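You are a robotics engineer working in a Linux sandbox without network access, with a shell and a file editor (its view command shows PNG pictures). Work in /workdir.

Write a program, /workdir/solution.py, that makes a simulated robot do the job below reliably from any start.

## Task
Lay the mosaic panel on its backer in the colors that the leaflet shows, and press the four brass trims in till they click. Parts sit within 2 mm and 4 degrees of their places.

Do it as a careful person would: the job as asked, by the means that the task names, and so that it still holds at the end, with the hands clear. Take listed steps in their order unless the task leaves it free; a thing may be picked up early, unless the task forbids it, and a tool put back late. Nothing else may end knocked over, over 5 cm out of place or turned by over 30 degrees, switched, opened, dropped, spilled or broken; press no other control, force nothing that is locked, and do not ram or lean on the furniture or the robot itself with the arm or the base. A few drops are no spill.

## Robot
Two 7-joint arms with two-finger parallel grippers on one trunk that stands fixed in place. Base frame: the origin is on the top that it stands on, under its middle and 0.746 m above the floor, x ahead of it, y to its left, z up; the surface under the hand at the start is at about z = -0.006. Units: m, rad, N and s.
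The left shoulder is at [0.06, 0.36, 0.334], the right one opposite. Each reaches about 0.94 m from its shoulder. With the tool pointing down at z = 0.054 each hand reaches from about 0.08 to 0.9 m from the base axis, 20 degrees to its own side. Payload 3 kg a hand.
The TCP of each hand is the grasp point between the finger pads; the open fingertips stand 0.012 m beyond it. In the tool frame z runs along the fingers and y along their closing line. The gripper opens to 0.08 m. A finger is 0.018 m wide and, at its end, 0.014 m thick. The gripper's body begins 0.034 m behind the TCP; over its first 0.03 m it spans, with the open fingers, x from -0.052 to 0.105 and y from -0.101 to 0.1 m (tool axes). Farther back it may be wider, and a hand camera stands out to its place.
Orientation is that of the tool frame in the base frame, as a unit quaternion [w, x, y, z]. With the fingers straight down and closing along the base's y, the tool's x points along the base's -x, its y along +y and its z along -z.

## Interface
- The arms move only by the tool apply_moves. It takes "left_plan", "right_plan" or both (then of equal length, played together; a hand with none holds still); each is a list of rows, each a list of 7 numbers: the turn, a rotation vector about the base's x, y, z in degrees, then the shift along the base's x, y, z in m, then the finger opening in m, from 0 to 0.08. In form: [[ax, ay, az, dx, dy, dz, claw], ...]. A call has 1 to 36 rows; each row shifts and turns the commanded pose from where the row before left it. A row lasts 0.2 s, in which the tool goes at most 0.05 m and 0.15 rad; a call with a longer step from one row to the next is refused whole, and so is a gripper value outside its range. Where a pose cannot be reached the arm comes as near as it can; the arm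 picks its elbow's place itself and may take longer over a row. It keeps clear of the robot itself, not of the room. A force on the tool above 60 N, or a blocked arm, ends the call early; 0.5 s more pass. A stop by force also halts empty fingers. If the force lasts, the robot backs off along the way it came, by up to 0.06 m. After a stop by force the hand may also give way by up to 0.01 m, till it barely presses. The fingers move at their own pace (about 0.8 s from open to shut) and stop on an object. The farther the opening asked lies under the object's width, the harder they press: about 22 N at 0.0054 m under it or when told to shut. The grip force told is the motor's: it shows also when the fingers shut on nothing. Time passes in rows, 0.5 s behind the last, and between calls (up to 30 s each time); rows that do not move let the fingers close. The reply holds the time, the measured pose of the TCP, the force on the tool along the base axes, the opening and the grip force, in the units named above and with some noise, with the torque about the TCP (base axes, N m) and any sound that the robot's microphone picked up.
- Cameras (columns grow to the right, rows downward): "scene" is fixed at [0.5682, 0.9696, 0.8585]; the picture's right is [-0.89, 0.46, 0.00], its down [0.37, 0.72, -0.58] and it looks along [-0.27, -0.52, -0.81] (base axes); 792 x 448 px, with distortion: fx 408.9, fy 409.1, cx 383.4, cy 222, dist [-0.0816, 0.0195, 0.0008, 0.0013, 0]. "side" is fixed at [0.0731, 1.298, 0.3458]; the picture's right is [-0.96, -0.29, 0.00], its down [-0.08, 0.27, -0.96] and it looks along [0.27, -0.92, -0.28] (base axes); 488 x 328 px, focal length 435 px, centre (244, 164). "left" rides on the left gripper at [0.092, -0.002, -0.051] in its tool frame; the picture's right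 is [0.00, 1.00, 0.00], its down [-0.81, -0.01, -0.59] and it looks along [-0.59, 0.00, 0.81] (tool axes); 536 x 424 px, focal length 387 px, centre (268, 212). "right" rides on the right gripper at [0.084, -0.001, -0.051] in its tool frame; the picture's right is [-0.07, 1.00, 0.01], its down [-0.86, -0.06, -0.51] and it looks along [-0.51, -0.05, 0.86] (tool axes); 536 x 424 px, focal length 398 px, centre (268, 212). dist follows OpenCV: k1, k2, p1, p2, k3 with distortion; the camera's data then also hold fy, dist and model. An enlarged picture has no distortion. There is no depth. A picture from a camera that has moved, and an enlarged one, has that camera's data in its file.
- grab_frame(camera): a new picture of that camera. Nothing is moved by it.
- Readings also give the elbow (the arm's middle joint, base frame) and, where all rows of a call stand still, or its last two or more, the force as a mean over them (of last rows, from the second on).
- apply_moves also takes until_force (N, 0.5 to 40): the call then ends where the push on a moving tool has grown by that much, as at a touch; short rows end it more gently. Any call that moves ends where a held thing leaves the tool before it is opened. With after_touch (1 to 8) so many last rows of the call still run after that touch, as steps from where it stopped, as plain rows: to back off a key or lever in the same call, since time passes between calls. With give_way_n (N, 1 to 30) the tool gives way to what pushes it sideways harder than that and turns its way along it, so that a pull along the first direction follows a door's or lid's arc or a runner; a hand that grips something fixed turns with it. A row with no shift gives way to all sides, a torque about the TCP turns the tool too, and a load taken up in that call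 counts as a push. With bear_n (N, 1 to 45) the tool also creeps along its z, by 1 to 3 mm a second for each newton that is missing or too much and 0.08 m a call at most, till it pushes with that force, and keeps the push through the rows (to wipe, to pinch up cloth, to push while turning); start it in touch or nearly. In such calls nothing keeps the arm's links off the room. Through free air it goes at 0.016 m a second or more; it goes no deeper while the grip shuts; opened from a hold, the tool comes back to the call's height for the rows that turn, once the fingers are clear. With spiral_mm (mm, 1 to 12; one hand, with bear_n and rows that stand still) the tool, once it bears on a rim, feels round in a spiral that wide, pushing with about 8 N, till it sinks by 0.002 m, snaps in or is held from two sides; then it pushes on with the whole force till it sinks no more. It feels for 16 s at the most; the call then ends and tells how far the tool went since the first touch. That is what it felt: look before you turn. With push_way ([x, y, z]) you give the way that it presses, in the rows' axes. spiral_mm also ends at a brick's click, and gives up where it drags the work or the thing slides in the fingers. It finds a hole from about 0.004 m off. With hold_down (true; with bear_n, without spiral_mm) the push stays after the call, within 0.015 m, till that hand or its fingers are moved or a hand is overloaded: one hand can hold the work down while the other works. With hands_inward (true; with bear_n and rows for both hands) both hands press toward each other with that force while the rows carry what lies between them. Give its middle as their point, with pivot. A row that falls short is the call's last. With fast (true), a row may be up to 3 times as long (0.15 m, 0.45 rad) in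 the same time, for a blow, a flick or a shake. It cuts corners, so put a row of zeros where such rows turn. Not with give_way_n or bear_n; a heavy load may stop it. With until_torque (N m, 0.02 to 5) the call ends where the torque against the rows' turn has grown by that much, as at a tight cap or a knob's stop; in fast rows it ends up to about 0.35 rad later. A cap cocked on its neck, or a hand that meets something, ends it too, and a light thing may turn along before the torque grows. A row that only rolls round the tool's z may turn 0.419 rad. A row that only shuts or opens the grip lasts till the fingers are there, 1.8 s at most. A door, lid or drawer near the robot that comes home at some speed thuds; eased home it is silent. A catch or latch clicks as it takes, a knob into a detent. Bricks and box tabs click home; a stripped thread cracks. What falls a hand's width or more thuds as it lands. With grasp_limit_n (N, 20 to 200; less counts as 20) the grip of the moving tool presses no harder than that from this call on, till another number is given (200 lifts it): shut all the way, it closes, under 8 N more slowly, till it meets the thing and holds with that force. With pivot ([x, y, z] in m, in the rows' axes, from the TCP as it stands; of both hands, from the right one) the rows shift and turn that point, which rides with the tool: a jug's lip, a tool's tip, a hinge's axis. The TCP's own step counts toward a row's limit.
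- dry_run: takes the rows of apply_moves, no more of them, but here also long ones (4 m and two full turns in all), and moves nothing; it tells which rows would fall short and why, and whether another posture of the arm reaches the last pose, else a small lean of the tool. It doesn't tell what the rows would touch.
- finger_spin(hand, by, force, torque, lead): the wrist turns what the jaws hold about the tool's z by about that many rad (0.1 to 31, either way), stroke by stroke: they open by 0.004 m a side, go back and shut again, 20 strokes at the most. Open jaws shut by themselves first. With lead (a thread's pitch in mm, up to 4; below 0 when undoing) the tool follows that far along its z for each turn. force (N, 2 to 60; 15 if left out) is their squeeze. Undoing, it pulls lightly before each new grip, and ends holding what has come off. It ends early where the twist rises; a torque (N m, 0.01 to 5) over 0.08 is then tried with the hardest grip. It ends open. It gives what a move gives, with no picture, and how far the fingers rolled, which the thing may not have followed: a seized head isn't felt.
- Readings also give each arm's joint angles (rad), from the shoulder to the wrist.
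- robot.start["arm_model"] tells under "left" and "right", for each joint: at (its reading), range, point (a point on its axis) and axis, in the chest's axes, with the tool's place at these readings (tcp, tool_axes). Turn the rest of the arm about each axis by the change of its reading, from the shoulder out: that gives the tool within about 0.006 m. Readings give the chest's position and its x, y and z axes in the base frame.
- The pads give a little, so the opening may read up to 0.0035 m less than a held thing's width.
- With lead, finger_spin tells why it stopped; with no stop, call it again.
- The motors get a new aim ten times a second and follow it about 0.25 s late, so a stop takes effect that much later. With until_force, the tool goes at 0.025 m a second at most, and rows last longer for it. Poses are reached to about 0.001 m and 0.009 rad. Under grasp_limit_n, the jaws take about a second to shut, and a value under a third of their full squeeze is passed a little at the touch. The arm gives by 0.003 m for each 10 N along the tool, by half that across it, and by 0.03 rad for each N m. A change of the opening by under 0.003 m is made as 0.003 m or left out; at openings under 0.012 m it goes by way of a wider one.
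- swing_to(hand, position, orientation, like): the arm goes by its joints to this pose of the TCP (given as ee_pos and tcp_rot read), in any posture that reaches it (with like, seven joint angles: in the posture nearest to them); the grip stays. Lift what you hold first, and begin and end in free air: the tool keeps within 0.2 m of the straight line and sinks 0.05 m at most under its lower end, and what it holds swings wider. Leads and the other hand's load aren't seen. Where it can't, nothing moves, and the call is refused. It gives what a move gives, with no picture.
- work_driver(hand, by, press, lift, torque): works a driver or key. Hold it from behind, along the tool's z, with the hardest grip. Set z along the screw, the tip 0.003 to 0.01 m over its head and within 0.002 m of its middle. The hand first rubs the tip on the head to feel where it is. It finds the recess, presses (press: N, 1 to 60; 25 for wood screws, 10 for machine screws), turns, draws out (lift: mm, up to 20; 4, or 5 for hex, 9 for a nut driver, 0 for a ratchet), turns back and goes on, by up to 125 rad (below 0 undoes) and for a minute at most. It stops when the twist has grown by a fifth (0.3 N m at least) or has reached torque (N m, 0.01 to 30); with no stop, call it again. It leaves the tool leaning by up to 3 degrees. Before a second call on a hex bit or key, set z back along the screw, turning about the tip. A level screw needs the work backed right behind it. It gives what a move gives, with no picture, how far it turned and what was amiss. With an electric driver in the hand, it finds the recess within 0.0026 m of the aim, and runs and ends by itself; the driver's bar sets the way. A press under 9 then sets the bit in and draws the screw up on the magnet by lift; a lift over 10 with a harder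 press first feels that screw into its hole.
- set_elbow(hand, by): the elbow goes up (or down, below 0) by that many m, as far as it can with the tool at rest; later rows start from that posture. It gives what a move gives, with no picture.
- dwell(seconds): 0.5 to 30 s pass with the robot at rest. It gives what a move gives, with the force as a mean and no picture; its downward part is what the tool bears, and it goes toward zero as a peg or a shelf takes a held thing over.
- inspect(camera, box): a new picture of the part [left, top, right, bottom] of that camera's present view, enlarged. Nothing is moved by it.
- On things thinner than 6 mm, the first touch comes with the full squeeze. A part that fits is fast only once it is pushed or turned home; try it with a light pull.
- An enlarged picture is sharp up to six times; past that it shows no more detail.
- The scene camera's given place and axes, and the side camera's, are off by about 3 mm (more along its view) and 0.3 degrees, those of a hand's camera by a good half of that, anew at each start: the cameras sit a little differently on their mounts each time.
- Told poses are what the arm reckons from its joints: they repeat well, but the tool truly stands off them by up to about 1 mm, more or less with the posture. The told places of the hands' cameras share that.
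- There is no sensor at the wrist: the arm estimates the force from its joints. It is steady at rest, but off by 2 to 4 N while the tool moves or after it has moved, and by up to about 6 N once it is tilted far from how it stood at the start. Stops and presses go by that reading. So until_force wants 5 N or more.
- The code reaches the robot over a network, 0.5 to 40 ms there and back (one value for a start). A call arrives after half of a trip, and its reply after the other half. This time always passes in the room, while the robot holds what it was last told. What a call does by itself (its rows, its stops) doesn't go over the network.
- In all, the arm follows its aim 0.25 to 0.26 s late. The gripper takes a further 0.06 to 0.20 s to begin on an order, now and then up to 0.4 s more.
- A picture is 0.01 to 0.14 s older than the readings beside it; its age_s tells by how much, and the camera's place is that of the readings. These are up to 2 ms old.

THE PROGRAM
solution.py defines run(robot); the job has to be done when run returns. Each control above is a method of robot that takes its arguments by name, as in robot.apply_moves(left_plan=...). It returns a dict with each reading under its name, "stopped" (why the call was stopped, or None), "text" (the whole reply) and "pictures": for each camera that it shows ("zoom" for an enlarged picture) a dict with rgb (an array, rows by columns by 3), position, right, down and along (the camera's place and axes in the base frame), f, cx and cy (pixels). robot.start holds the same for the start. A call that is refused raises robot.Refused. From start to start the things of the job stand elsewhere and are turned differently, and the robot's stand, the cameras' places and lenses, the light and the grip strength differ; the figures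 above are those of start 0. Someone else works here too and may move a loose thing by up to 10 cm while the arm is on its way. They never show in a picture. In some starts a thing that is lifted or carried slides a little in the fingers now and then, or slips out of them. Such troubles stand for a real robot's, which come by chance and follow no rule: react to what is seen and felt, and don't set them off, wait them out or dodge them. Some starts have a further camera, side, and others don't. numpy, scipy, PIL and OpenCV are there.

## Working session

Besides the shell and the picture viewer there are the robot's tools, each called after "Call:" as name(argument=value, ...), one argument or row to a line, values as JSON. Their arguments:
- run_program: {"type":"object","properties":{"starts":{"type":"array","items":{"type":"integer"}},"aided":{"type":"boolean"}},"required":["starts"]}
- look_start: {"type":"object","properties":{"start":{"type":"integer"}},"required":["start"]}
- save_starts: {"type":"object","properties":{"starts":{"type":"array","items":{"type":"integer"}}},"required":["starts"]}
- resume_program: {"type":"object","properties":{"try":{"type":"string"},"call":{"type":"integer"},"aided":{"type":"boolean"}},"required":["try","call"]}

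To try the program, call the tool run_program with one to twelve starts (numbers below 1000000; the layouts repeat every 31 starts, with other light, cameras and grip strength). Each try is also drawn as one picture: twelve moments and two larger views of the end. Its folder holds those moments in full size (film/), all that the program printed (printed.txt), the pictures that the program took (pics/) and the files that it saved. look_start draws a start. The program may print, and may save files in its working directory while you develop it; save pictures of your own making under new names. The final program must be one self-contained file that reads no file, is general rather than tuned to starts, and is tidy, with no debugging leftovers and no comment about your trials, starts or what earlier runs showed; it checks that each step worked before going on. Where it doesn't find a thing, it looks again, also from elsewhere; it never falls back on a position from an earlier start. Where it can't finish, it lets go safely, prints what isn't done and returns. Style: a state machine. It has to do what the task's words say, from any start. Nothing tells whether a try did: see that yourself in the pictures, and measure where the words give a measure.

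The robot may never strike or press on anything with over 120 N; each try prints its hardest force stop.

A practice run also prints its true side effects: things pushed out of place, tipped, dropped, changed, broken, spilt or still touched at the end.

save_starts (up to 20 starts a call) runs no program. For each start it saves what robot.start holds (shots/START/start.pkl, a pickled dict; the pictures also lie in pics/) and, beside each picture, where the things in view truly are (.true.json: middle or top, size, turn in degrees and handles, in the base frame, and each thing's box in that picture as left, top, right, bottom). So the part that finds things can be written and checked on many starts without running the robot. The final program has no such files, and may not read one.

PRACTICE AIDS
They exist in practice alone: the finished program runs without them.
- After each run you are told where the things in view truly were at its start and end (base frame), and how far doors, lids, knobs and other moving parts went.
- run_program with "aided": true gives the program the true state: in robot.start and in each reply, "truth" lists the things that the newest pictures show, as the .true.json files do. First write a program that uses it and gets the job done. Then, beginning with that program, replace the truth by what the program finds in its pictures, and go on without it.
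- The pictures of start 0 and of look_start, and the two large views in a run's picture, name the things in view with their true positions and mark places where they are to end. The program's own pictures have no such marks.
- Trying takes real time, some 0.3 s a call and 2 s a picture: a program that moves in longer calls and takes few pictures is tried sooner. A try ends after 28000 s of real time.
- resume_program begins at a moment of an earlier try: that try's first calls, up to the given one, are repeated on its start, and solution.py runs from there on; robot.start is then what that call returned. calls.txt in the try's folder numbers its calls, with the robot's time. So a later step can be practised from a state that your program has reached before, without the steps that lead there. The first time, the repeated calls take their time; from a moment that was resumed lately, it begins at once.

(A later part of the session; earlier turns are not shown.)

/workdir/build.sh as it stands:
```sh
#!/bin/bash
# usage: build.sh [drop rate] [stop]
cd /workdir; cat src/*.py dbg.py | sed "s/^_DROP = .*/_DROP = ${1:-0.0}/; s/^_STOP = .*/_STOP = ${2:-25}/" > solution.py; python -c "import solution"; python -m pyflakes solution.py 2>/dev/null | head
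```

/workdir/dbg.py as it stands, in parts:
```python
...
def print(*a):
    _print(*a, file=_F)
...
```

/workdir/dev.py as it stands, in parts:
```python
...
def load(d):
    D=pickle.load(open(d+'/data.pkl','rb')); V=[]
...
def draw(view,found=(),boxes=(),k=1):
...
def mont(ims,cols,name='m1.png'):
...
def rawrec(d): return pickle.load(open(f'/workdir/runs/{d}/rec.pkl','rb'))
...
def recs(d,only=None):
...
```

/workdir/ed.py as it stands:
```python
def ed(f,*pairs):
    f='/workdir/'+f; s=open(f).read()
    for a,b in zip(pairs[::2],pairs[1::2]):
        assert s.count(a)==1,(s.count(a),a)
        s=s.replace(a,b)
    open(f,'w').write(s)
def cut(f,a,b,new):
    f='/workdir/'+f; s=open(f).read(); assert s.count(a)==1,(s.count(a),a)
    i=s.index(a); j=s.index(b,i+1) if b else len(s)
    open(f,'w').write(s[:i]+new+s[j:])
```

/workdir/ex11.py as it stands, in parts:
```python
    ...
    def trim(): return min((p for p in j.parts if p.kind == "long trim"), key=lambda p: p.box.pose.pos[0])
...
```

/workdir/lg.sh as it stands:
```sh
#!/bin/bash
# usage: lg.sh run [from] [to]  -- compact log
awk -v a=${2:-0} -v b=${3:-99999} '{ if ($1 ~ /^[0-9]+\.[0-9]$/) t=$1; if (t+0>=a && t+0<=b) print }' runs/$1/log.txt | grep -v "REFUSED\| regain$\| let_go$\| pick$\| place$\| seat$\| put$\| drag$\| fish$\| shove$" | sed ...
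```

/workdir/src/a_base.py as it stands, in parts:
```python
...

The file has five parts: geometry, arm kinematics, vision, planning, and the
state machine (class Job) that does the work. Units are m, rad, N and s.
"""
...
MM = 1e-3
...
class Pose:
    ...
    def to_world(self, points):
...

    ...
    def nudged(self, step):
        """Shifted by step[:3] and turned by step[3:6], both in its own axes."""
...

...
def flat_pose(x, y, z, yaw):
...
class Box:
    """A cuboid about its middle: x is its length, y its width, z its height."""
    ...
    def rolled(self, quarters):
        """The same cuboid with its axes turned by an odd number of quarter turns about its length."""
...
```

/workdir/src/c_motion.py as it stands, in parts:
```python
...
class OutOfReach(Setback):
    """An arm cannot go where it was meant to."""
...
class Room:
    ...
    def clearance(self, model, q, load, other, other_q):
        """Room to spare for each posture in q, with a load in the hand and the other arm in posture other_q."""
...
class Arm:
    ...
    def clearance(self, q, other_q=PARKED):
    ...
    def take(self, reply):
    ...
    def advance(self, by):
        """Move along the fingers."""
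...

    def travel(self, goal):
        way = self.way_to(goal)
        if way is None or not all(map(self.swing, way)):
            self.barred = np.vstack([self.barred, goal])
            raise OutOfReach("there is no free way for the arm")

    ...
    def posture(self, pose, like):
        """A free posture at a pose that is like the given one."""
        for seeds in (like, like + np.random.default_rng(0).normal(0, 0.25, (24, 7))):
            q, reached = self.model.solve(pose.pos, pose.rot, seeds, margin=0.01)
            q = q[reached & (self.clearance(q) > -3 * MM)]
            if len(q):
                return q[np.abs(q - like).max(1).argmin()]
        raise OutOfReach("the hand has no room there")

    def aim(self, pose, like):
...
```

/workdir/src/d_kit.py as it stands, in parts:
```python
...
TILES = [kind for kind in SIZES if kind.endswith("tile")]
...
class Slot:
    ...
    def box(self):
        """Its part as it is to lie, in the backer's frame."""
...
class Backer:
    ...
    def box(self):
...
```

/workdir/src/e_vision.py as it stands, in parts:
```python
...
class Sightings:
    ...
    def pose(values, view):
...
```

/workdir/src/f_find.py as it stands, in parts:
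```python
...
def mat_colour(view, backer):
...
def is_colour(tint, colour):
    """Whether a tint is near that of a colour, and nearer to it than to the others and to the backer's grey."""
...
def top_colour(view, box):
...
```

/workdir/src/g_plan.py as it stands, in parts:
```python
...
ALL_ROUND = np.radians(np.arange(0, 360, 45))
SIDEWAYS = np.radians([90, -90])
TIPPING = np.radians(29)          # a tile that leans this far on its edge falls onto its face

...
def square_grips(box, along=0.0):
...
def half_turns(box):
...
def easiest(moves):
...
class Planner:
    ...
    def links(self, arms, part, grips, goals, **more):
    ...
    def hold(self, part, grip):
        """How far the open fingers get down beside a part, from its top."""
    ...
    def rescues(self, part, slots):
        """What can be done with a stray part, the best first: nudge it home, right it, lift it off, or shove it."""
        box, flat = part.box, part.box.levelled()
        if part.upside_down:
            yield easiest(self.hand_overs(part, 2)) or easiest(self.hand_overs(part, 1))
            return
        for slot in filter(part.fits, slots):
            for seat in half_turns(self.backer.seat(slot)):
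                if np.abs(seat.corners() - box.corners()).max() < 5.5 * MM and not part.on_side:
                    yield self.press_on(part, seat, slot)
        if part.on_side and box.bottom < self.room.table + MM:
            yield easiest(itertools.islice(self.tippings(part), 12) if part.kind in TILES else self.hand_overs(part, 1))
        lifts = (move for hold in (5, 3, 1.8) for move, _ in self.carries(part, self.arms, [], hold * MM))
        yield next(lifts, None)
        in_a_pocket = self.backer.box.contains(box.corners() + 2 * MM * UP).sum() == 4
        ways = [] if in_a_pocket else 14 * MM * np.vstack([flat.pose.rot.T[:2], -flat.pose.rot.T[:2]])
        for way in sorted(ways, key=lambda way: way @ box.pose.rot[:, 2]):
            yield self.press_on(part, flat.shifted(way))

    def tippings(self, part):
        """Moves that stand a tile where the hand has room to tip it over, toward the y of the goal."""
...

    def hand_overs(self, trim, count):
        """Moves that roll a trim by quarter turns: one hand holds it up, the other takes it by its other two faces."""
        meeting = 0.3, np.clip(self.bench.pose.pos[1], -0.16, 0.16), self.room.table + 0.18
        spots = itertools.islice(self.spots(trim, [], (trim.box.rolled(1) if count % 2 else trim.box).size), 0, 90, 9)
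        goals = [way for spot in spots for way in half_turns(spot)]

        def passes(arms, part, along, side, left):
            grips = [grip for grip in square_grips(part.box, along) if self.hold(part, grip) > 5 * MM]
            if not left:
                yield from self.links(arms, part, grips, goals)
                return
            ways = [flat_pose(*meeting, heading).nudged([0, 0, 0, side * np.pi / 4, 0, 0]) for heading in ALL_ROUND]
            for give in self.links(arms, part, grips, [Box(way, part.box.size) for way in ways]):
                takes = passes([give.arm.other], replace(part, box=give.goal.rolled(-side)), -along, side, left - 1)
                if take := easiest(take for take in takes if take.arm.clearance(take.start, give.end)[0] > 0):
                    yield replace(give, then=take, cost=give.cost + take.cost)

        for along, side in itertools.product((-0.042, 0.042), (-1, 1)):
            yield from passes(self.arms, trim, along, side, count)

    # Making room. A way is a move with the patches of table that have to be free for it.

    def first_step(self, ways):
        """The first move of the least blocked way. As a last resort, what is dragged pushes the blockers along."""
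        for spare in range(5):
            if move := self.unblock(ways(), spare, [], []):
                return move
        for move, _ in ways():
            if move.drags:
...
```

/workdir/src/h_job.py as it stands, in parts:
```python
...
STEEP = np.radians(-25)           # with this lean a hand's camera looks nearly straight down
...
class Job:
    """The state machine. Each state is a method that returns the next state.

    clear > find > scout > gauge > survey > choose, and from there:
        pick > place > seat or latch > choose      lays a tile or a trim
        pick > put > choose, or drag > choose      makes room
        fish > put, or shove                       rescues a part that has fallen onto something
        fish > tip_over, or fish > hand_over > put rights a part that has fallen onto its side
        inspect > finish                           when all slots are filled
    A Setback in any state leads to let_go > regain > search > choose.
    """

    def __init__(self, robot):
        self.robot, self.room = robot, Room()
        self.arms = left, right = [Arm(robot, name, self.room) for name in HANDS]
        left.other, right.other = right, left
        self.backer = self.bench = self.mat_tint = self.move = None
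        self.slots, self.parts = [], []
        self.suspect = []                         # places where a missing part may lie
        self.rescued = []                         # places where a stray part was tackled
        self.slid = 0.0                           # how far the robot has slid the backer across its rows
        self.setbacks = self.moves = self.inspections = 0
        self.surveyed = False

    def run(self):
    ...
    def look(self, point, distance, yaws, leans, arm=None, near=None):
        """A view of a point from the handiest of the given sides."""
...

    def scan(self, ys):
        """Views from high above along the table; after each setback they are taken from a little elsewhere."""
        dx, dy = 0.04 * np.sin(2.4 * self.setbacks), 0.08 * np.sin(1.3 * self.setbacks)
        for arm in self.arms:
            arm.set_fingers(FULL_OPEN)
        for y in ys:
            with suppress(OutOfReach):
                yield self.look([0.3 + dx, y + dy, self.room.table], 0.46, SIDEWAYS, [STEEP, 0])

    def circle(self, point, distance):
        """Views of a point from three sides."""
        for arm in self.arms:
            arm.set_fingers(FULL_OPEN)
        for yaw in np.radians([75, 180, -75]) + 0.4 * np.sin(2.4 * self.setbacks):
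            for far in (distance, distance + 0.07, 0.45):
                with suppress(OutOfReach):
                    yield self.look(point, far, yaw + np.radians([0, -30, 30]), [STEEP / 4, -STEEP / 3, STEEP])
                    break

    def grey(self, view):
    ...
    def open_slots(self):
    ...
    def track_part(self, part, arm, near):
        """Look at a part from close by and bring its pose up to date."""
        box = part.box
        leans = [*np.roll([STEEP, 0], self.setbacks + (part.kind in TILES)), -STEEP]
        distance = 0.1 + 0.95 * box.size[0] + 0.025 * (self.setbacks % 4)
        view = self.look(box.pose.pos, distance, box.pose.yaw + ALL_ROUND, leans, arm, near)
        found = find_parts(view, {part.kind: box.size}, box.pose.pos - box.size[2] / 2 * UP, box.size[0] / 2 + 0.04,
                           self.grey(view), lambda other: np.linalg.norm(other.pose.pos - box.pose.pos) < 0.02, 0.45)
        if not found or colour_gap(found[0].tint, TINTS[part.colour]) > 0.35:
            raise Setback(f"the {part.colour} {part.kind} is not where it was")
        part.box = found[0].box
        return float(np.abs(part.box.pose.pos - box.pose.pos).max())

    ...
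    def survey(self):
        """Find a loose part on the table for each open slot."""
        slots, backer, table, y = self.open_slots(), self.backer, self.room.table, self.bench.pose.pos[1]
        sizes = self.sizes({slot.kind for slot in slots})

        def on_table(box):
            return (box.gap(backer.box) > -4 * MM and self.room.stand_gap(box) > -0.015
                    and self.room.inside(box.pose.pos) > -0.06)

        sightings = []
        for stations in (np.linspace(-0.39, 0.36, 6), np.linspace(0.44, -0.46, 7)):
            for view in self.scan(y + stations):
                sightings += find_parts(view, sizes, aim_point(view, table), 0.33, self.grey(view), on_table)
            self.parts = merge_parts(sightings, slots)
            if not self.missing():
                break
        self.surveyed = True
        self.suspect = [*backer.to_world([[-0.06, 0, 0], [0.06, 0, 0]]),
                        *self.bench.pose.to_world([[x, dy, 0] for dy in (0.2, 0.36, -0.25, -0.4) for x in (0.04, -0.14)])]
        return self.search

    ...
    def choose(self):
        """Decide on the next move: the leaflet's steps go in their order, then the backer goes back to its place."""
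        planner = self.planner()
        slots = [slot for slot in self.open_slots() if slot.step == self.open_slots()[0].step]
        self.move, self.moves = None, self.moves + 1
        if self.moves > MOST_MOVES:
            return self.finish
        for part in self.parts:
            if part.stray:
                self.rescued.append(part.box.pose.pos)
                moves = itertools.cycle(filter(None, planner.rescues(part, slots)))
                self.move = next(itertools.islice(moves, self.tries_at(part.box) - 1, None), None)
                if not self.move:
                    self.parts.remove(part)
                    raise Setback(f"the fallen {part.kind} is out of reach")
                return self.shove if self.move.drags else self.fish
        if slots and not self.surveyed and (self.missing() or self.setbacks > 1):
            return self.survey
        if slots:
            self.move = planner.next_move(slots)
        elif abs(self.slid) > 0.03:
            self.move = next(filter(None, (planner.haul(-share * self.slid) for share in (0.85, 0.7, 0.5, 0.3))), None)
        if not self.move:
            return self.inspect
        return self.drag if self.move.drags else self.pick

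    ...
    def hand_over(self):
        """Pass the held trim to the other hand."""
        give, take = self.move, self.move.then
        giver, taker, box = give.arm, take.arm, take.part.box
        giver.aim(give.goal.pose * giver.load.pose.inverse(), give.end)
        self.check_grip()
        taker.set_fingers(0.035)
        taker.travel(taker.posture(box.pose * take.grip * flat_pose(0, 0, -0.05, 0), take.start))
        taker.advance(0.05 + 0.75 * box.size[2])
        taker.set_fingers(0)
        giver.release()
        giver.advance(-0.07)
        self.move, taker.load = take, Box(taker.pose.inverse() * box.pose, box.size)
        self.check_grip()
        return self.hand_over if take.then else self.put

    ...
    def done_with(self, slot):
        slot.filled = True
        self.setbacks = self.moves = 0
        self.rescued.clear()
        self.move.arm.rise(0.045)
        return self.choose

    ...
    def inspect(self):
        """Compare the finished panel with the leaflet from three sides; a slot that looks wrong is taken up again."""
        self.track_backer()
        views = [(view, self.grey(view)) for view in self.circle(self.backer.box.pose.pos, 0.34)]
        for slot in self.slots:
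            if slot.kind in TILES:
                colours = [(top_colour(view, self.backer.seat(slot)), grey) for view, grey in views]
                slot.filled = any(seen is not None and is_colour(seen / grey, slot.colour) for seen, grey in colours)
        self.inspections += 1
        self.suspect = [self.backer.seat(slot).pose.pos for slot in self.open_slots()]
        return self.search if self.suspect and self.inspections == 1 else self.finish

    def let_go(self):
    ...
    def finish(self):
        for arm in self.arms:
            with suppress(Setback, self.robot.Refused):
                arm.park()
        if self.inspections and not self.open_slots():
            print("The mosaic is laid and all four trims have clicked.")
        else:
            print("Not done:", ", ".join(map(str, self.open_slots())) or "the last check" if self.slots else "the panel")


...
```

```bash
cd /workdir && ./lg.sh 037_start18 1500 3300 | grep -v "press [1-5][0-8]\|touch\|lifted\|width" | cut -c1-120
```

```text
 #110 box 0.95 d [-0.1 -0. 0.1] [-0. -0.1 0. ]
 #110 backer 0.93 d [-1.7 -0. 0.1] -0.09 deg
1530.3 latch
latch: the brass short trim of step 7 has not clicked
 #111 backer 0.79 d [ 3.1 4. -0. ] -0.07 deg
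1548.8 CHOOSE right fish None short trim [0.38 0.088] [-0.08 -0.101] lean 0 cost 4.3 cpu 41.6
1589.3 hand_over
1605.3 hand_over
hand_over: the hand has no room there
 #112 backer 0.89 d [ 0.6 -2.3 -0. ] 0.33 deg
 #115 stray brass 139 0.96 ([0.249, 0.085, 0.006]), 'yaw 84 tilt 6 h 13')
1661.7 CHOOSE right fish None short trim [0.249 0.085] [0.001 0.002] lean 0 cost 0.1 cpu 5.4
 #118 stray brass 139 0.94 ([0.25 , 0.087, 0.006]), 'yaw 84 tilt 8 h 13')
1714.1 CHOOSE right shove None short trim [0.25 0.087] [0.002 0.014] lean 0 cost 0.1 cpu 5.1
 #119 backer 0.83 d [-0.5 -0.2 -0. ] -0.08 deg
 #122 stray brass 139 0.93 ([0.251, 0.1 , 0.007]), 'yaw 84 tilt 7 h 13')
1765.1 CHOOSE left fish None short trim [0.251 0.1 ] [ 0.049 -0.114] lean 0 cost 2.3 cpu 4.4
1792.7 hand_over
 #125 stray brass 139 0.93 ([0.329, 0.206, 0.009]), 'yaw 84 tilt 10 h 17')
1860.3 survey
 parts 3 of 3, cpu 4.4
1890.1 CHOOSE left pick brass short trim of step 7 short trim [0.331 0.206] [ 0.052 -0.117] lean 0 cost 1.2 cpu 0.1
 #132 box 0.96 d [ 0.1 -0. -0. ] [ 0. 0. -1.1]
 #133 box 0.73 d [ 0.1 0.1 -0.4] [-0. 0. 0.]
 #133 backer 0.93 d [-0.2 0.1 -0.2] 0.09 deg
1915.1 latch
latch: the brass short trim of step 7 has not clicked
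 #134 backer 0.77 d [ 2.5 -1.9 -0. ] -0.37 deg
1933.0 CHOOSE left fish None short trim [0.382 0.089] [-0.082 -0.103] lean 0 cost 4.5 cpu 37.3
 heard None | stopped stopped in row 2 (left hand): the held thing left the tool; the comman
fish: the short trim was not caught
 #135 backer 0.77 d [ 0.2 0.3 -0. ] -0.01 deg
 #138 stray brass 139 0.93 ([0.385, 0.087, 0.021]), 'yaw 173 tilt 9 h 17')
2001.9 CHOOSE right fish None short trim [0.385 0.087] [-0.015 0.08 ] lean 0 cost 0.4 cpu 0.8
 #141 stray brass 139 0.88 ([0.371, 0.166, 0.008]), 'yaw 174 tilt 6 h 17')
2043.8 survey
 parts 3 of 3, cpu 4.4
2080.4 CHOOSE left pick brass short trim of step 7 short trim [0.371 0.167] [ 0.014 -0.079] lean 0 cost 0.4 cpu 0.1
 #148 box 0.97 d [ 0.6 -0.2 -0. ] [-0. -0. -1.2]
 #149 box 0.73 d [0.4 0.2 0. ] [-0. 0. 0.]
 #149 backer 0.85 d [-0.4 0.7 0.2] 0.17 deg
2103.7 latch
latch: the brass short trim of step 7 has not clicked
 #150 backer 0.74 d [ 2.1 -1.4 -0. ] -0.55 deg
2121.4 CHOOSE left fish None short trim [0.385 0.088] [-0.085 -0.102] lean 0 cost 4.5 cpu 29.7
2161.4 hand_over
2178.5 hand_over
hand_over: the hand has no room there
 #151 backer 0.84 d [-0.4 0.3 -0. ] 0.04 deg
 #154 stray brass 139 0.91 ([0.25 , 0.003, 0.006]), 'yaw 83 tilt 4 h 13')
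2230.4 CHOOSE left fish None short trim [0.25 0.003] [ 0.05 -0.017] lean 0 cost 2.5 cpu 4.9
2248.3 hand_over
 #157 stray brass 139 0.91 ([0.23 , 0.225, 0.008]), 'yaw 173 tilt 6 h 17')
2315.1 survey
 parts 3 of 3, cpu 4.4
2345.6 CHOOSE right pick brass short trim of step 7 short trim [0.23 0.226] [ 0.158 -0.138] lean 0 cost 0.7 cpu 0.1
 #164 box 0.97 d [0.4 0.3 0. ] [0. 0. 0.7]
 #165 box 0.96 d [ 0. 0. -0.1] [-0. -0. -0.]
 #165 backer 0.94 d [-0.9 -0.1 -0.2] -0.03 deg
 heard snap | stopped stopped in row 13 (right hand): the force on the tool changed by as mu
2377.9 latch
2383.4 CHOOSE left pick brass long trim of step 8 long trim [ 0.186 -0.142] [0.106 0.108] lean 0 cost 0.7 cpu 0.2
 #166 box 0.97 d [ 0.4 -0.2 -0. ] [-0. -0. -1.]
 heard None | stopped stopped in row 3 (left hand): the held thing left the tool; the comman
pick: the long trim is not held as it should be
 #167 backer 0.81 d [ 1.4 0.6 -0. ] 0.11 deg
 #170 stray brass 275 0.97 ([ 0.21 , -0.145, 0.006]), 'yaw 81 tilt 2 h 13')
2430.9 CHOOSE left fish None long trim [ 0.21 -0.145] [0.09 0.132] lean 0 cost 2.3 cpu 4.6
2449.0 hand_over
 #173 stray brass 275 0.97 ([0.311, 0.226, 0.008]), 'yaw 173 tilt 0 h 17')
2515.0 CHOOSE right pick brass long trim of step 8 long trim [0.311 0.226] [-0.017 -0.259] lean 0 cost 0.9 cpu 0.2
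 #174 box 0.97 d [ 0.4 -0.4 -0. ] [0. 0. 0.7]
 heard None | stopped stopped (right hand): the held thing left the tool; the commanded pose
place: stopped (right hand): the held thing left the tool; the commanded pose is now the measured one
 #175 backer 0.81 d [-0.4 -0.3 -0. ] -0.05 deg
 #178 stray brass 275 0.97 ([ 0.239, -0.015, 0.006]), 'yaw 85 tilt 0 h 13')
2561.5 CHOOSE left fish None long trim [ 0.239 -0.015] [0.061 0.001] lean 0 cost 2.5 cpu 4.5
2581.3 hand_over
 #181 stray brass 275 0.96 ([0.25 , 0.206, 0.009]), 'yaw 83 tilt 1 h 17')
2652.7 survey
 parts 2 of 2, cpu 3.5
2681.6 CHOOSE right pick brass long trim of step 8 long trim [0.25 0.206] [ 0.043 -0.24 ] lean 0 cost 0.9 cpu 0.2
 #188 box 0.98 d [-0.2 0.4 -0. ] [-0. 0. 0.6]
 #189 box 0.70 d [-0. -0.1 -1.9] [0. 0. 0.]
 #189 backer 0.84 d [ 0.6 0.2 -0.2] 0.23 deg
 heard snap | stopped stopped in row 13 (right hand): the force on the tool changed by as mu
2715.0 latch
2720.3 CHOOSE right drag None None [ 0.373 -0.043] [-0.034 0.023] lean 0 cost 0.1 cpu 1.0
 #190 backer 0.79 d [-0.2 -0.1 -0. ] -0.27 deg
 #191 backer 0.49 d [-2. 0.9 -0. ] -0.26 deg
 #191 backer 0.79 d [ 3.1 0.3 -0. ] -0.20 deg
2735.7 CHOOSE left pick brass long trim of step 8 long trim [ 0.15 -0.094] [0.272 0.064] lean 0 cost 1.3 cpu 0.1
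 #192 box 0.97 d [-0.4 -0.6 -0. ] [0. 0. 1.]
 #193 box 0.73 d [-0. 0.1 0.1] [-0. -0. 0.]
 #193 backer 0.85 d [0.1 0.9 0.2] 0.03 deg
 heard snap | stopped stopped in row 13 (left hand): the force on the tool changed by as muc
2768.6 latch
2773.9 CHOOSE left drag None None [ 0.342 -0.019] [ 0.046 -0.018] lean 0 cost 0.2 cpu 0.4
 #194 backer 0.80 d [ 0.8 0.2 -0. ] 0.05 deg
 #195 backer 0.52 d [ 1.9 -0.9 -0. ] -0.31 deg
 #195 backer 0.78 d [-2.6 -0.3 -0. ] -0.32 deg
2789.1 inspect
 #196 backer 0.78 d [-0. -0.2 -0. ] 0.02 deg
 #202 stray black 51 0.74 ([ 0.441, -0.058, 0.018]), 'yaw 83 tilt 4 h 11')
 true [ 0.441 -0.058 0.018] -97.0 0
2847.7 CHOOSE right shove black short tile of step 2 short tile [ 0.441 -0.058] [ 0. -0.] lean 0 cost 0.3 cpu 0.2
2864.5 inspect
 #203 backer 0.80 d [-0.6 -0.1 -0. ] -0.01 deg
2900.1 finish
Not done: black short tile of step 2
```

```bash
cd /workdir && grep -n -A3 " hand_over$" runs/037_start18/log.txt | grep -B1 -A1 "no room" | cut -c1-80; cat t44.py; cat tplan.py
```

```text
289:1079.5 hand_over
290-hand_over: the hand has no room there
291-1084.8 let_go
--
332:1327.5 hand_over
333-hand_over: the hand has no room there
334-1339.2 let_go
--
375:1605.3 hand_over
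376-hand_over: the hand has no room there
377-1619.0 let_go
--
469:2178.5 hand_over
470-hand_over: the hand has no room there
471-2194.2 let_go
from tplan import *
for i in map(int,sys.argv[1:]):
    A,b,P,bench=world(i)
    for a in A: a.reply=dict(a.reply); a.reply[a.name+'_joint angles']=PARKED
    S=make_slots(ROWS0); out=[]
    for s in S[15:]:
        for dx in (0,-0.02,-0.04,0.02,-0.06):
            c=Backer(b.pose.shifted([dx,0,0]),b.scale)
            q=Part(s.kind,c.seat(s),'brass',stray=True,upside_down=True); t=time.time()
            pl=Planner(A,c,[c.seat(x) for x in S if x is not s],[q],bench)
            if pl.layers(s,c): break
        out.append((len(list(pl.hand_overs(q,2))),len(list(pl.hand_overs(q,1))),'%.1f'%(pl.hold(q,square_grips(q.box,0.042)[0])/MM),'%.0fs'%(time.time()-t)))
    print(i,'y %.2f'%b.pose.pos[1],out)
from dev import *
L=pickle.load(open('lay.pkl','rb'))
for f in sorted(glob.glob('runs/*/lay.pkl')): L[int(f.split('start')[1].split('/')[0])%31]=pickle.load(open(f,'rb'))
def world(i):
    l=L[i]; A=arms(i if i<21 else 0); room=A[0].room; room.foot_y,room.foot_x=l['foot']; b=Backer(flat_pose(*l['backer'][:4]),l['backer'][4]); room.table=b.pose.pos[2]; room.ends=l.get("ends",room.along(b.pose.pos)+np.array([-0.465,0.58]))
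    P=[Part(p[0],Box(flat_pose(*p[2:]),SIZES[p[0]]*b.scale),p[1]) for p in l['parts']]
    return A,b,P,Box(flat_pose(0.37,b.pose.pos[1]+0.03,room.table,0),np.array([0.5,0.8,0]))
def sim(A,b,P,bench,verbose=True):
    S=make_slots(ROWS0); b0=b; n=0; T=time.time()
    for k in range(70):
        o=[s for s in S if not s.filled]
        if not o: break
        t=time.time()
        try: m=Planner(A,b,S,P,bench).next_move([s for s in o if s.step==o[0].step])
        except Setback as e: print('  FAIL',[str(s) for s in o if s.step==o[0].step],e,'%.1fs'%(time.time()-t)); break
        box=m.part.box if m.part else b.box
        if not m.slot:
            n+=1
            if verbose and (not m.part or len(sys.argv)==2): print('  step',o[0].step,m.arm.name,'drag' if m.drags else 'carry',m.part and (m.part.colour+' '+m.part.kind),box.pose.pos[:2].round(3),(m.goal.pose.pos-box.pose.pos)[:2].round(3),m.grip.pos[:2].round(3),'lean %.0f cost %.1f'%(np.degrees(m.grip.tilt),m.cost))
        if m.slot: m.slot.filled=True; P.remove(m.part)
        elif m.part: m.part.box=m.goal
        else: b=Backer(b.pose.shifted(m.goal.pose.pos-box.pose.pos),b.scale)
    sl=b0.pose.to_local(b.pose.pos)[1]; print('  slid %.3f'%sl,[(m:=Planner(A,b,S,P,bench).haul(-sh*sl)) and '%.2f/%.0f'%(m.grip.pos[1],np.degrees(m.grip.tilt)) for sh in (.85,.7,.5)],end='')
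    print('  extra',n,'left',len(o),'%.0fs'%(time.time()-T))
if __name__=='__main__':
  for i in (map(int,sys.argv[1:]) if sys.argv[1:] else sorted(L)):
    w=world(i); print(i,w[1].pose.pos,'gap %.3f'%w[0][0].room.stand_gap(w[1].box),len(w[2])); sim(*w)
```

```bash
cd /workdir && cat > /tmp/e1.py <<'E'
from ed import *
ed('src/c_motion.py','''        """A free posture at a pose that is like the given one."""''','''        """A free posture at a pose that is like the given one, or None."""''',
'''                return q[np.abs(q - like).max(1).argmin()]
        raise OutOfReach("the hand has no room there")
''','''                return q[np.abs(q - like).max(1).argmin()]
        return None
''',
'''    def travel(self, goal):
        way''','''    def travel(self, goal):
        if goal is None:
            raise OutOfReach("the hand has no room there")
        way''')
ed('src/g_plan.py','''                    with suppress(OutOfReach):
                        move.arm.posture(tipped, move.end)
                        yield move
''','''                    if move.arm.posture(tipped, move.end) is not None:
                        yield move
''',
'''                if take := easiest(take for take in takes if take.arm.clearance(take.start, give.end)[0] > 0):
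''','''                if take := easiest(take for take in takes if can_meet(give, take)):
''',
'''        def passes(arms, part, along, side, left):
''','''        def can_meet(give, take):
            ready = take.arm.posture(take.part.box.pose * take.grip * STAND_OFF, take.start)
            return ready is not None and take.arm.clearance([ready, take.start], give.end).min() > 0

        def passes(arms, part, along, side, left):
''',
'''TIPPING = np''','''STAND_OFF = flat_pose(0, 0, -0.045, 0)            # from here a hand reaches for a part that the other one holds
TIPPING = np''')
ed('src/h_job.py','''take.grip * flat_pose(0, 0, -0.05, 0), take.start))
        taker.advance(0.05 + 0.75 * box.size[2])''','''take.grip * STAND_OFF, take.start))
        taker.advance(0.75 * box.size[2] - STAND_OFF.pos[2])''',
'0.1 + 0.95 * box.size[0]','0.09 + 1.2 * box.size[0]')
E
PYTHONPATH=. python /tmp/e1.py; sed -i 's/pl=Planner(A,c,\[c.seat(x) for x in S if x is not s\],\[q\],bench)/[setattr(x,"filled",x is not s) for x in S]; pl=Planner(A,c,S,[q],bench)/' t44.py; time python t44.py 18
```

```text
18 y -0.04 [(52, 52, '6.4', '126s'), (52, 52, '6.4', '102s'), (68, 68, '6.4', '163s'), (68, 68, '6.4', '136s')]
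real	8m47.339s
user	8m38.588s
sys	0m8.758s
```

```bash
cd /workdir && cat > /tmp/e1.py <<'E'
from ed import *
cut('src/g_plan.py','    def hand_overs(','    # Making room.','''    def hand_over(self, trim, count):
        """The move that rolls a trim by quarter turns, or None.

        For each of them, one hand holds it up and the other takes it by its other two faces.
        """
        meeting = 0.3, np.clip(self.bench.pose.pos[1], -0.16, 0.16), self.room.table + 0.18
        spots = itertools.islice(self.spots(trim, [], (trim.box.rolled(1) if count % 2 else trim.box).size), 0, 90, 9)
        goals = [way for spot in spots for way in half_turns(spot)]

        def can_meet(give, take):
            ready = take.arm.posture(take.part.box.pose * take.grip * STAND_OFF, take.start)
            return ready is not None and take.arm.clearance([ready, take.start], give.end).min() > 0

        def passes(arms, part, along, side, left):
            grips = [grip for grip in square_grips(part.box, along) if self.hold(part, grip) > 5 * MM]
            ways = [Box(flat_pose(*meeting, heading).nudged([0, 0, 0, side * np.pi / 4, 0, 0]), part.box.size)
                    for heading in ALL_ROUND]
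            for give in sorted(self.links(arms, part, grips, ways if left else goals), key=lambda move: move.cost):
                if not left:
                    yield give
                    continue
                takes = passes([give.arm.other], replace(part, box=give.goal.rolled(-side)), -along, side, left - 1)
                if take := next((take for take in takes if can_meet(give, take)), None):
                    yield replace(give, then=take, cost=give.cost + take.cost)

        return easiest(move for along, side in itertools.product((-0.042, 0.042), (-1, 1))
                       for move in itertools.islice(passes(self.arms, trim, along, side, count), 4))

''')
ed('src/g_plan.py','easiest(self.hand_overs(part, 2)) or easiest(self.hand_overs(part, 1))','self.hand_over(part, 2) or self.hand_over(part, 1)',
'yield easiest(itertools.islice(self.tippings(part), 12) if part.kind in TILES else self.hand_overs(part, 1))',
'yield easiest(itertools.islice(self.tippings(part), 12)) if part.kind in TILES else self.hand_over(part, 1)')
E
cat ed.py; PYTHONPATH=. python /tmp/e1.py; sed -n '/def hand_over/,/def first_step/p' src/g_plan.py | tail -12
sed -i 's/out.append((len(list(pl.hand_overs(q,2))),len(list(pl.hand_overs(q,1)))/out.append((*[(m:=pl.hand_over(q,n)) and round(float(m.cost),1) for n in (2,1)]/' t44.py; sed -i 's/for s in S\[15:\]:/for s in S[15:][::1]:/' t44.py; export OMP_NUM_THREADS=1 OPENBLAS_NUM_THREADS=1; (time timeout 500 python t44.py 18 2 ) & (timeout 500 python t44.py 0 17); wait
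```

```text
def ed(f,*pairs):
    f='/workdir/'+f; s=open(f).read()
    for a,b in zip(pairs[::2],pairs[1::2]):
        assert s.count(a)==1,(s.count(a),a)
        s=s.replace(a,b)
    open(f,'w').write(s)
def cut(f,a,b,new):
    f='/workdir/'+f; s=open(f).read(); assert s.count(a)==1,(s.count(a),a)
    i=s.index(a); j=s.index(b,i+1) if b else len(s)
    open(f,'w').write(s[:i]+new+s[j:])
                    yield give
                    continue
                takes = passes([give.arm.other], replace(part, box=give.goal.rolled(-side)), -along, side, left - 1)
                if take := next((take for take in takes if can_meet(give, take)), None):
                    yield replace(give, then=take, cost=give.cost + take.cost)

        return easiest(move for along, side in itertools.product((-0.042, 0.042), (-1, 1))
                       for move in itertools.islice(passes(self.arms, trim, along, side, count), 4))

    # Making room. A way is a move with the patches of table that have to be free for it.

    def first_step(self, ways):
18 y -0.04 [(5.1, 2.4, '6.4', '23s'), (5.0, 2.9, '6.4', '21s'), (5.0, 2.6, '6.4', '31s'), (4.9, 2.6, '6.4', '26s')]
2 y 0.41 [(6.0, None, '6.0', '3s'), (5.7, 3.1, '6.0', '7s'), (8.5, 5.5, '6.0', '4s'), (6.5, 3.3, '6.0', '7s')]
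0 y 0.36 [(5.6, None, '5.6', '3s'), (5.5, 3.0, '5.6', '7s'), (5.8, 3.7, '5.6', '5s'), (5.4, 2.9, '5.6', '6s')]
17 y -0.02 [(5.0, 2.9, '6.1', '32s'), (5.0, 2.8, '6.1', '25s'), (5.0, 2.8, '6.1', '38s'), (4.9, 2.7, '6.1', '25s')]
real	2m3.127s
user	1m59.394s
sys	0m2.652s
```

```bash
cd /workdir && cat > t67.py <<'E'
from dev import *
import os
out=[]
for d in sorted(glob.glob('runs/03[0-9]_*')):
    if not os.path.exists(d+'/rec.pkl'): continue
    R=rawrec(d[5:]); E=[e for e in R if e['state']=='inspect'][:4]
    if len(E)==4: out.append((d[5:],E))
pickle.dump(out,open('o67.pkl','wb')); print([d for d,_ in out])
E
python t67.py; cat > t68.py <<'E'
from dev import *
for d,E in pickle.load(open('o67.pkl','rb')):
    V=recs(E)[1:]; b=V[-1].backer
    G=[mat_colour(v,b)/v.mat_tint for v in V]
    T=[t for v in V for t in v.truth or []]
    line=[]
    for s in V[0].slots[:15]:
        seat=b.seat(s)
        t=min(T,key=lambda t:np.linalg.norm(t['centre']-seat.pose.pos))
        if s.colour not in t['name']: line.append('?'); continue
        cs=[top_colour(v,seat) for v in V]
        ok=[c is not None and is_colour(c/g,s.colour) for c,g in zip(cs,G)]
        line.append(str(sum(ok)))
        if sum(ok)<2: print('   ',s,[None if c is None else (c/g).round(2) for c,g in zip(cs,G)])
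    print(d,''.join(line))
    if d=='037_start18': mont([draw(v) for v in V],3)
E
python t68.py
```

```text
['034_start0', '034_start10', '034_start4', '034_start5', '037_start11', '037_start12', '037_start13', '037_start14', '037_start15', '037_start16', '037_start17', '037_start18', '037_start19', '037_start20']
034_start0 333333333333333
034_start10 333333332323333
034_start4 333333332323333
034_start5 333333333333333
037_start11 333333333333333
    black short tile of step 2 [array([0.96, 0.92, 0.92], dtype=float32), array([0.87, 0.85, 0.84], dtype=float32), array([0.92, 0.9 , 0.9 ], dtype=float32)]
037_start12 313333332323333
037_start13 323333332323333
    black short tile of step 2 [array([1.04, 0.96, 0.98], dtype=float32), array([0.54, 0.51, 0.51], dtype=float32), array([0.96, 0.92, 0.92], dtype=float32)]
    green medium tile of step 3 [array([1.09, 1.14, 1.02], dtype=float32), array([1.01, 1.1 , 0.96], dtype=float32), array([0.99, 1.08, 0.95], dtype=float32)]
    black long tile of step 4 [array([0.93, 0.87, 0.87], dtype=float32), array([0.99, 0.93, 0.94], dtype=float32), array([0.95, 0.91, 0.9 ], dtype=float32)]
037_start14 313133331223323
037_start15 333333333333333
    black short tile of step 2 [array([0.9 , 0.86, 0.82], dtype=float32), array([0.91, 0.88, 0.84], dtype=float32), array([0.91, 0.88, 0.86], dtype=float32)]
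037_start16 313333332323333
    black short tile of step 2 [array([1.02, 0.97, 0.96], dtype=float32), array([0.58, 0.57, 0.57], dtype=float32), array([1.04, 0.99, 0.99], dtype=float32)]
    black long tile of step 4 [array([0.44, 0.43, 0.44], dtype=float32), array([1.  , 0.96, 0.96], dtype=float32), array([1.06, 1.01, 1.01], dtype=float32)]
037_start17 313333331323333
    black short tile of step 2 [array([1.02, 1.  , 0.99], dtype=float32), array([0.98, 0.96, 0.95], dtype=float32), array([0.92, 0.9 , 0.89], dtype=float32)]
037_start18 303333332323333
037_start19 333333332323333
037_start20 333333332333333
```

View /workdir/m1.png

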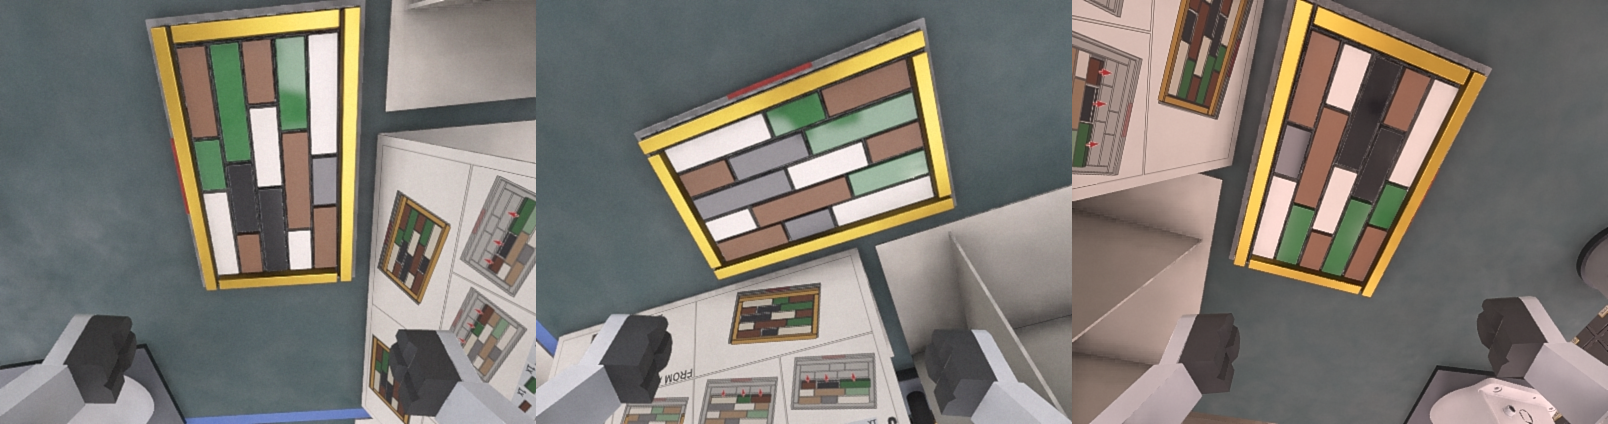

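```bash
cd /workdir && cat > /tmp/e1.py <<'E'
from ed import *
ed('src/h_job.py','''        self.setbacks = self.moves = self.inspections = 0
        self.surveyed = False
''','''        self.setbacks = self.moves = 0
        self.surveyed = self.inspected = False
''','''        if not self.move:
            return self.inspect
''','''        if not self.move:
            return self.finish if self.inspected else self.inspect
''','''        self.inspections += 1
''','''        self.inspected = True
''','''        return self.search if self.suspect and self.inspections == 1 else self.finish
''','''        return self.search if self.suspect else self.finish
''','if self.inspections and not','if self.inspected and not')
E
PYTHONPATH=. python /tmp/e1.py; grep -h -B3 -A6 "no camera\|lies under" runs/037_start1[46]/log.txt | grep -v " regain$\| let_go$\| pick$" | cut -c1-130 | sed 's/  */ /g'
```

```text
 #112 box 0.97 d [ 0.5 0.4 -0. ] [ 0. -0. -0.1]
 touch 29.4 over table, 35.4 over lowest
pick: something lies under the fingers
 #113 backer 0.26 d [-1.9 2. 0. ] -0.93 deg
 #113 backer 0.92 d [-13.6 9.6 -0. ] 4.67 deg
 #116 stray brass 275 0.97 (array([0.242, 0.468, 0.008]), 'yaw 85 tilt 4 h 17')
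1281.2 survey
--
 #25 box 0.93 d [ 0.3 -0.1 0. ] [ 0. -0. 0.5]
 touch 10.1 over table, 16.1 over lowest
pick: something lies under the fingers
 #26 backer 0.88 d [-0.2 -0.3 -0. ] -0.02 deg
 #29 stray white 99 0.97 (array([ 0.391, -0.333, 0.006]), 'yaw 11 tilt 3 h 10')
 true [ 0.391 -0.333 0.005] 11.0 0
 254.3 CHOOSE left pick brown medium tile of step 2 medium tile [ 0.272 -0.273] [0.137 0.166] lean 0 cost 0.7 cpu 0.4
--
 touch 21.9 over table, 3.8 over lowest
 446.4 CHOOSE left pick brown long tile of step 3 long tile [0.046 0.182] [ 0.329 -0.227] lean 0 cost 3.5 cpu 0.2
pick: no camera can be brought there
 #39 backer 0.88 d [-0.3 -0.1 -0. ] -0.02 deg
 #42 stray brown 99 0.95 (array([0.047, 0.184, 0.005]), 'yaw 104 tilt 1 h 10')
 true [0.047 0.183 0.005] 104.0 0
 490.1 CHOOSE left pick brown long tile of step 3 long tile [0.047 0.184] [ 0.328 -0.228] lean 0 cost 3.5 cpu 0.1
pick: no camera can be brought there
 #43 backer 0.89 d [ 0.6 0.1 -0. ] -0.02 deg
 #46 stray brown 99 0.90 (array([0.047, 0.183, 0.007]), 'yaw 104 tilt 1 h 10')
 true [0.047 0.183 0.005] 104.0 0
 564.6 survey
```

```bash
cd /workdir && export OMP_NUM_THREADS=1 OPENBLAS_NUM_THREADS=1; (timeout 570 python tplan.py 0 1 2 3 4 5 6 7 8 9 10 > o1.txt 2>&1) & (timeout 570 python tplan.py 11 12 13 14 15 16 17 18 19 20 > o2.txt 2>&1); wait; cat o1.txt o2.txt | grep -v "^  step" | awk '/^[0-9]/{printf "%s ", $1; next}{print}' | cut -c1-120
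```

```text
0   slid -0.047 ['0.05/0', '0.05/0', '0.05/0']  extra 9 left 0 20s
1   slid -0.054 ['0.06/0', '0.06/0', '0.06/0']  extra 9 left 0 25s
2   slid -0.007 ['0.06/0', '0.06/0', '0.06/0']  extra 10 left 0 16s
3   slid -0.054 ['0.06/0', '0.06/0', '0.06/0']  extra 9 left 0 16s
4   slid -0.027 ['0.06/0', '0.06/0', '0.06/0']  extra 7 left 0 10s
5   slid -0.044 ['0.05/0', '0.05/0', '0.05/0']  extra 8 left 0 22s
6   slid -0.044 ['0.05/0', '0.05/0', '0.05/0']  extra 9 left 0 18s
7   slid -0.054 ['0.06/0', '0.06/0', '0.06/0']  extra 8 left 0 26s
8   slid -0.054 ['0.06/0', '0.06/0', '0.06/0']  extra 9 left 0 16s
9   slid -0.064 ['0.06/0', '0.06/0', '0.06/0']  extra 11 left 0 19s
10   slid -0.054 ['0.06/0', '0.06/0', '0.06/0']  extra 10 left 0 60s
11   slid -0.044 ['0.06/0', '0.06/0', '0.06/0']  extra 8 left 0 15s
12   slid -0.054 ['0.06/0', '0.06/0', '0.06/0']  extra 9 left 0 33s
13   slid -0.044 ['0.06/0', '0.06/0', '0.06/0']  extra 14 left 0 39s
14   slid -0.044 ['0.06/0', '0.06/0', '0.06/0']  extra 9 left 0 20s
15   slid -0.054 ['0.06/0', '0.06/0', '0.06/0']  extra 10 left 0 20s
16   slid -0.054 ['0.06/0', '0.06/0', '0.06/0']  extra 10 left 0 26s
17   slid -0.044 ['0.06/0', '0.06/0', '0.06/0']  extra 10 left 0 26s
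18   slid -0.054 ['0.06/0', '0.06/0', '0.06/0']  extra 10 left 0 41s
19   slid -0.054 ['0.06/0', '0.06/0', '0.06/0']  extra 8 left 0 14s
20   slid -0.044 ['0.06/0', '0.06/0', '0.06/0']  extra 10 left 0 18s
```

```bash
cd /workdir && cat > /tmp/e1.py <<'E'
from ed import *
ed('src/h_job.py','''    def scan(self, ys):''','''    def look_closely(self, point, distance, *how):
        """A view from that distance or, where the hand has no room, from farther off."""
        for far in (distance, distance + 0.07):
            with suppress(OutOfReach):
                return self.look(point, far, *how)
        return self.look(point, 0.45, *how)

    def scan(self, ys):''','''            for far in (distance, distance + 0.07, 0.45):
                with suppress(OutOfReach):
                    yield self.look(point, far, yaw + np.radians([0, -30, 30]), [STEEP / 4, -STEEP / 3, STEEP])
                    break
''','''            with suppress(OutOfReach):
                yield self.look_closely(point, distance, yaw + np.radians([0, -30, 30]), [STEEP / 4, -STEEP / 3, STEEP])
''','view = self.look(box.pose.pos, distance,','view = self.look_closely(box.pose.pos, distance,',
'''        pick > place > seat or latch > choose      lays a tile or a trim
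        pick > put > choose, or drag > choose      makes room
        fish > put, or shove                       rescues a part that has fallen onto something
        fish > tip_over, or fish > hand_over > put rights a part that has fallen onto its side
        inspect > finish                           when all slots are filled
''','''        pick > place > seat or latch > choose         lays a tile or a trim
        pick > put > choose, or drag > choose         makes room
        fish > put, or shove                          rescues a part that has fallen onto something
        fish > tip_over, or fish > hand_over > put    rights a part that has fallen onto its side
        inspect > finish                              when all slots are filled
''','''        self.suspect = [*backer.to_world([[-0.06, 0, 0], [0.06, 0, 0]]),
                        *self.bench.pose.to_world([[x, dy, 0] for dy in (0.2, 0.36, -0.25, -0.4) for x in (0.04, -0.14)])]
''','''        beside = [[dx, dy, 0] for dy in (0.2, 0.36, -0.25, -0.4) for dx in (0.04, -0.14)]
        self.suspect = [*backer.to_world([[-0.06, 0, 0], [0.06, 0, 0]]), *self.bench.pose.to_world(beside)]
''','''        if self.inspected and not self.open_slots():
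            print("The mosaic is laid and all four trims have clicked.")
        else:
            print("Not done:", ", ".join(map(str, self.open_slots())) or "the last check" if self.slots else "the panel")
''','''        if not self.slots:
            print("Not done: the whole panel")
        elif self.open_slots() or not self.inspected:
            print("Not done:", ", ".join(map(str, self.open_slots())) or "the last check")
        else:
            print("The mosaic is laid and all four trims have clicked.")
''')
ed('src/a_base.py','''The file has five parts: geometry, arm kinematics, vision, planning, and the
state machine (class Job) that does the work. Units are m, rad, N and s.''','''The file has six parts: geometry, the arms, the kit, vision, planning, and the
state machine (class Job) that does the work. Units are m, rad, N and s.''')
E
PYTHONPATH=. python /tmp/e1.py; cat src/*.py > /tmp/s.py; awk 'length>120{print FILENAME": "FNR}' src/*.py; python -m pyflakes /tmp/s.py; python - <<'E'
import re,ast
s=open('/tmp/s.py').read(); t=ast.parse(s)
names=set()
for n in ast.walk(t):
    if isinstance(n,(ast.FunctionDef,ast.ClassDef)): names.add(n.name)
    if isinstance(n,ast.Name) and isinstance(n.ctx,ast.Store): names.add(n.id)
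    if isinstance(n,ast.Attribute) and isinstance(n.ctx,ast.Store): names.add(n.attr)
    if isinstance(n,ast.alias): names.add(n.asname or n.name)
print([n for n in names if len(re.findall(r'\b'+n+r'\b',s))<2])
E
./build.sh
```

```text
['__mul__', '__str__']
python3.13: No module named pyflakes
```

```bash
cd /workdir && ./build.sh && grep -c "look_closely" solution.py && tail -3 solution.py
```

```text
3
        for e in _REC: e["rgb"] = cv2.imencode(".png", e["rgb"])[1]
        pickle.dump(_REC, open("rec.pkl", "wb")); pickle.dump(_SW, open("sw.pkl", "wb"))
        _print(len(_SAY), "; ".join(_SAY[-3:]))
```

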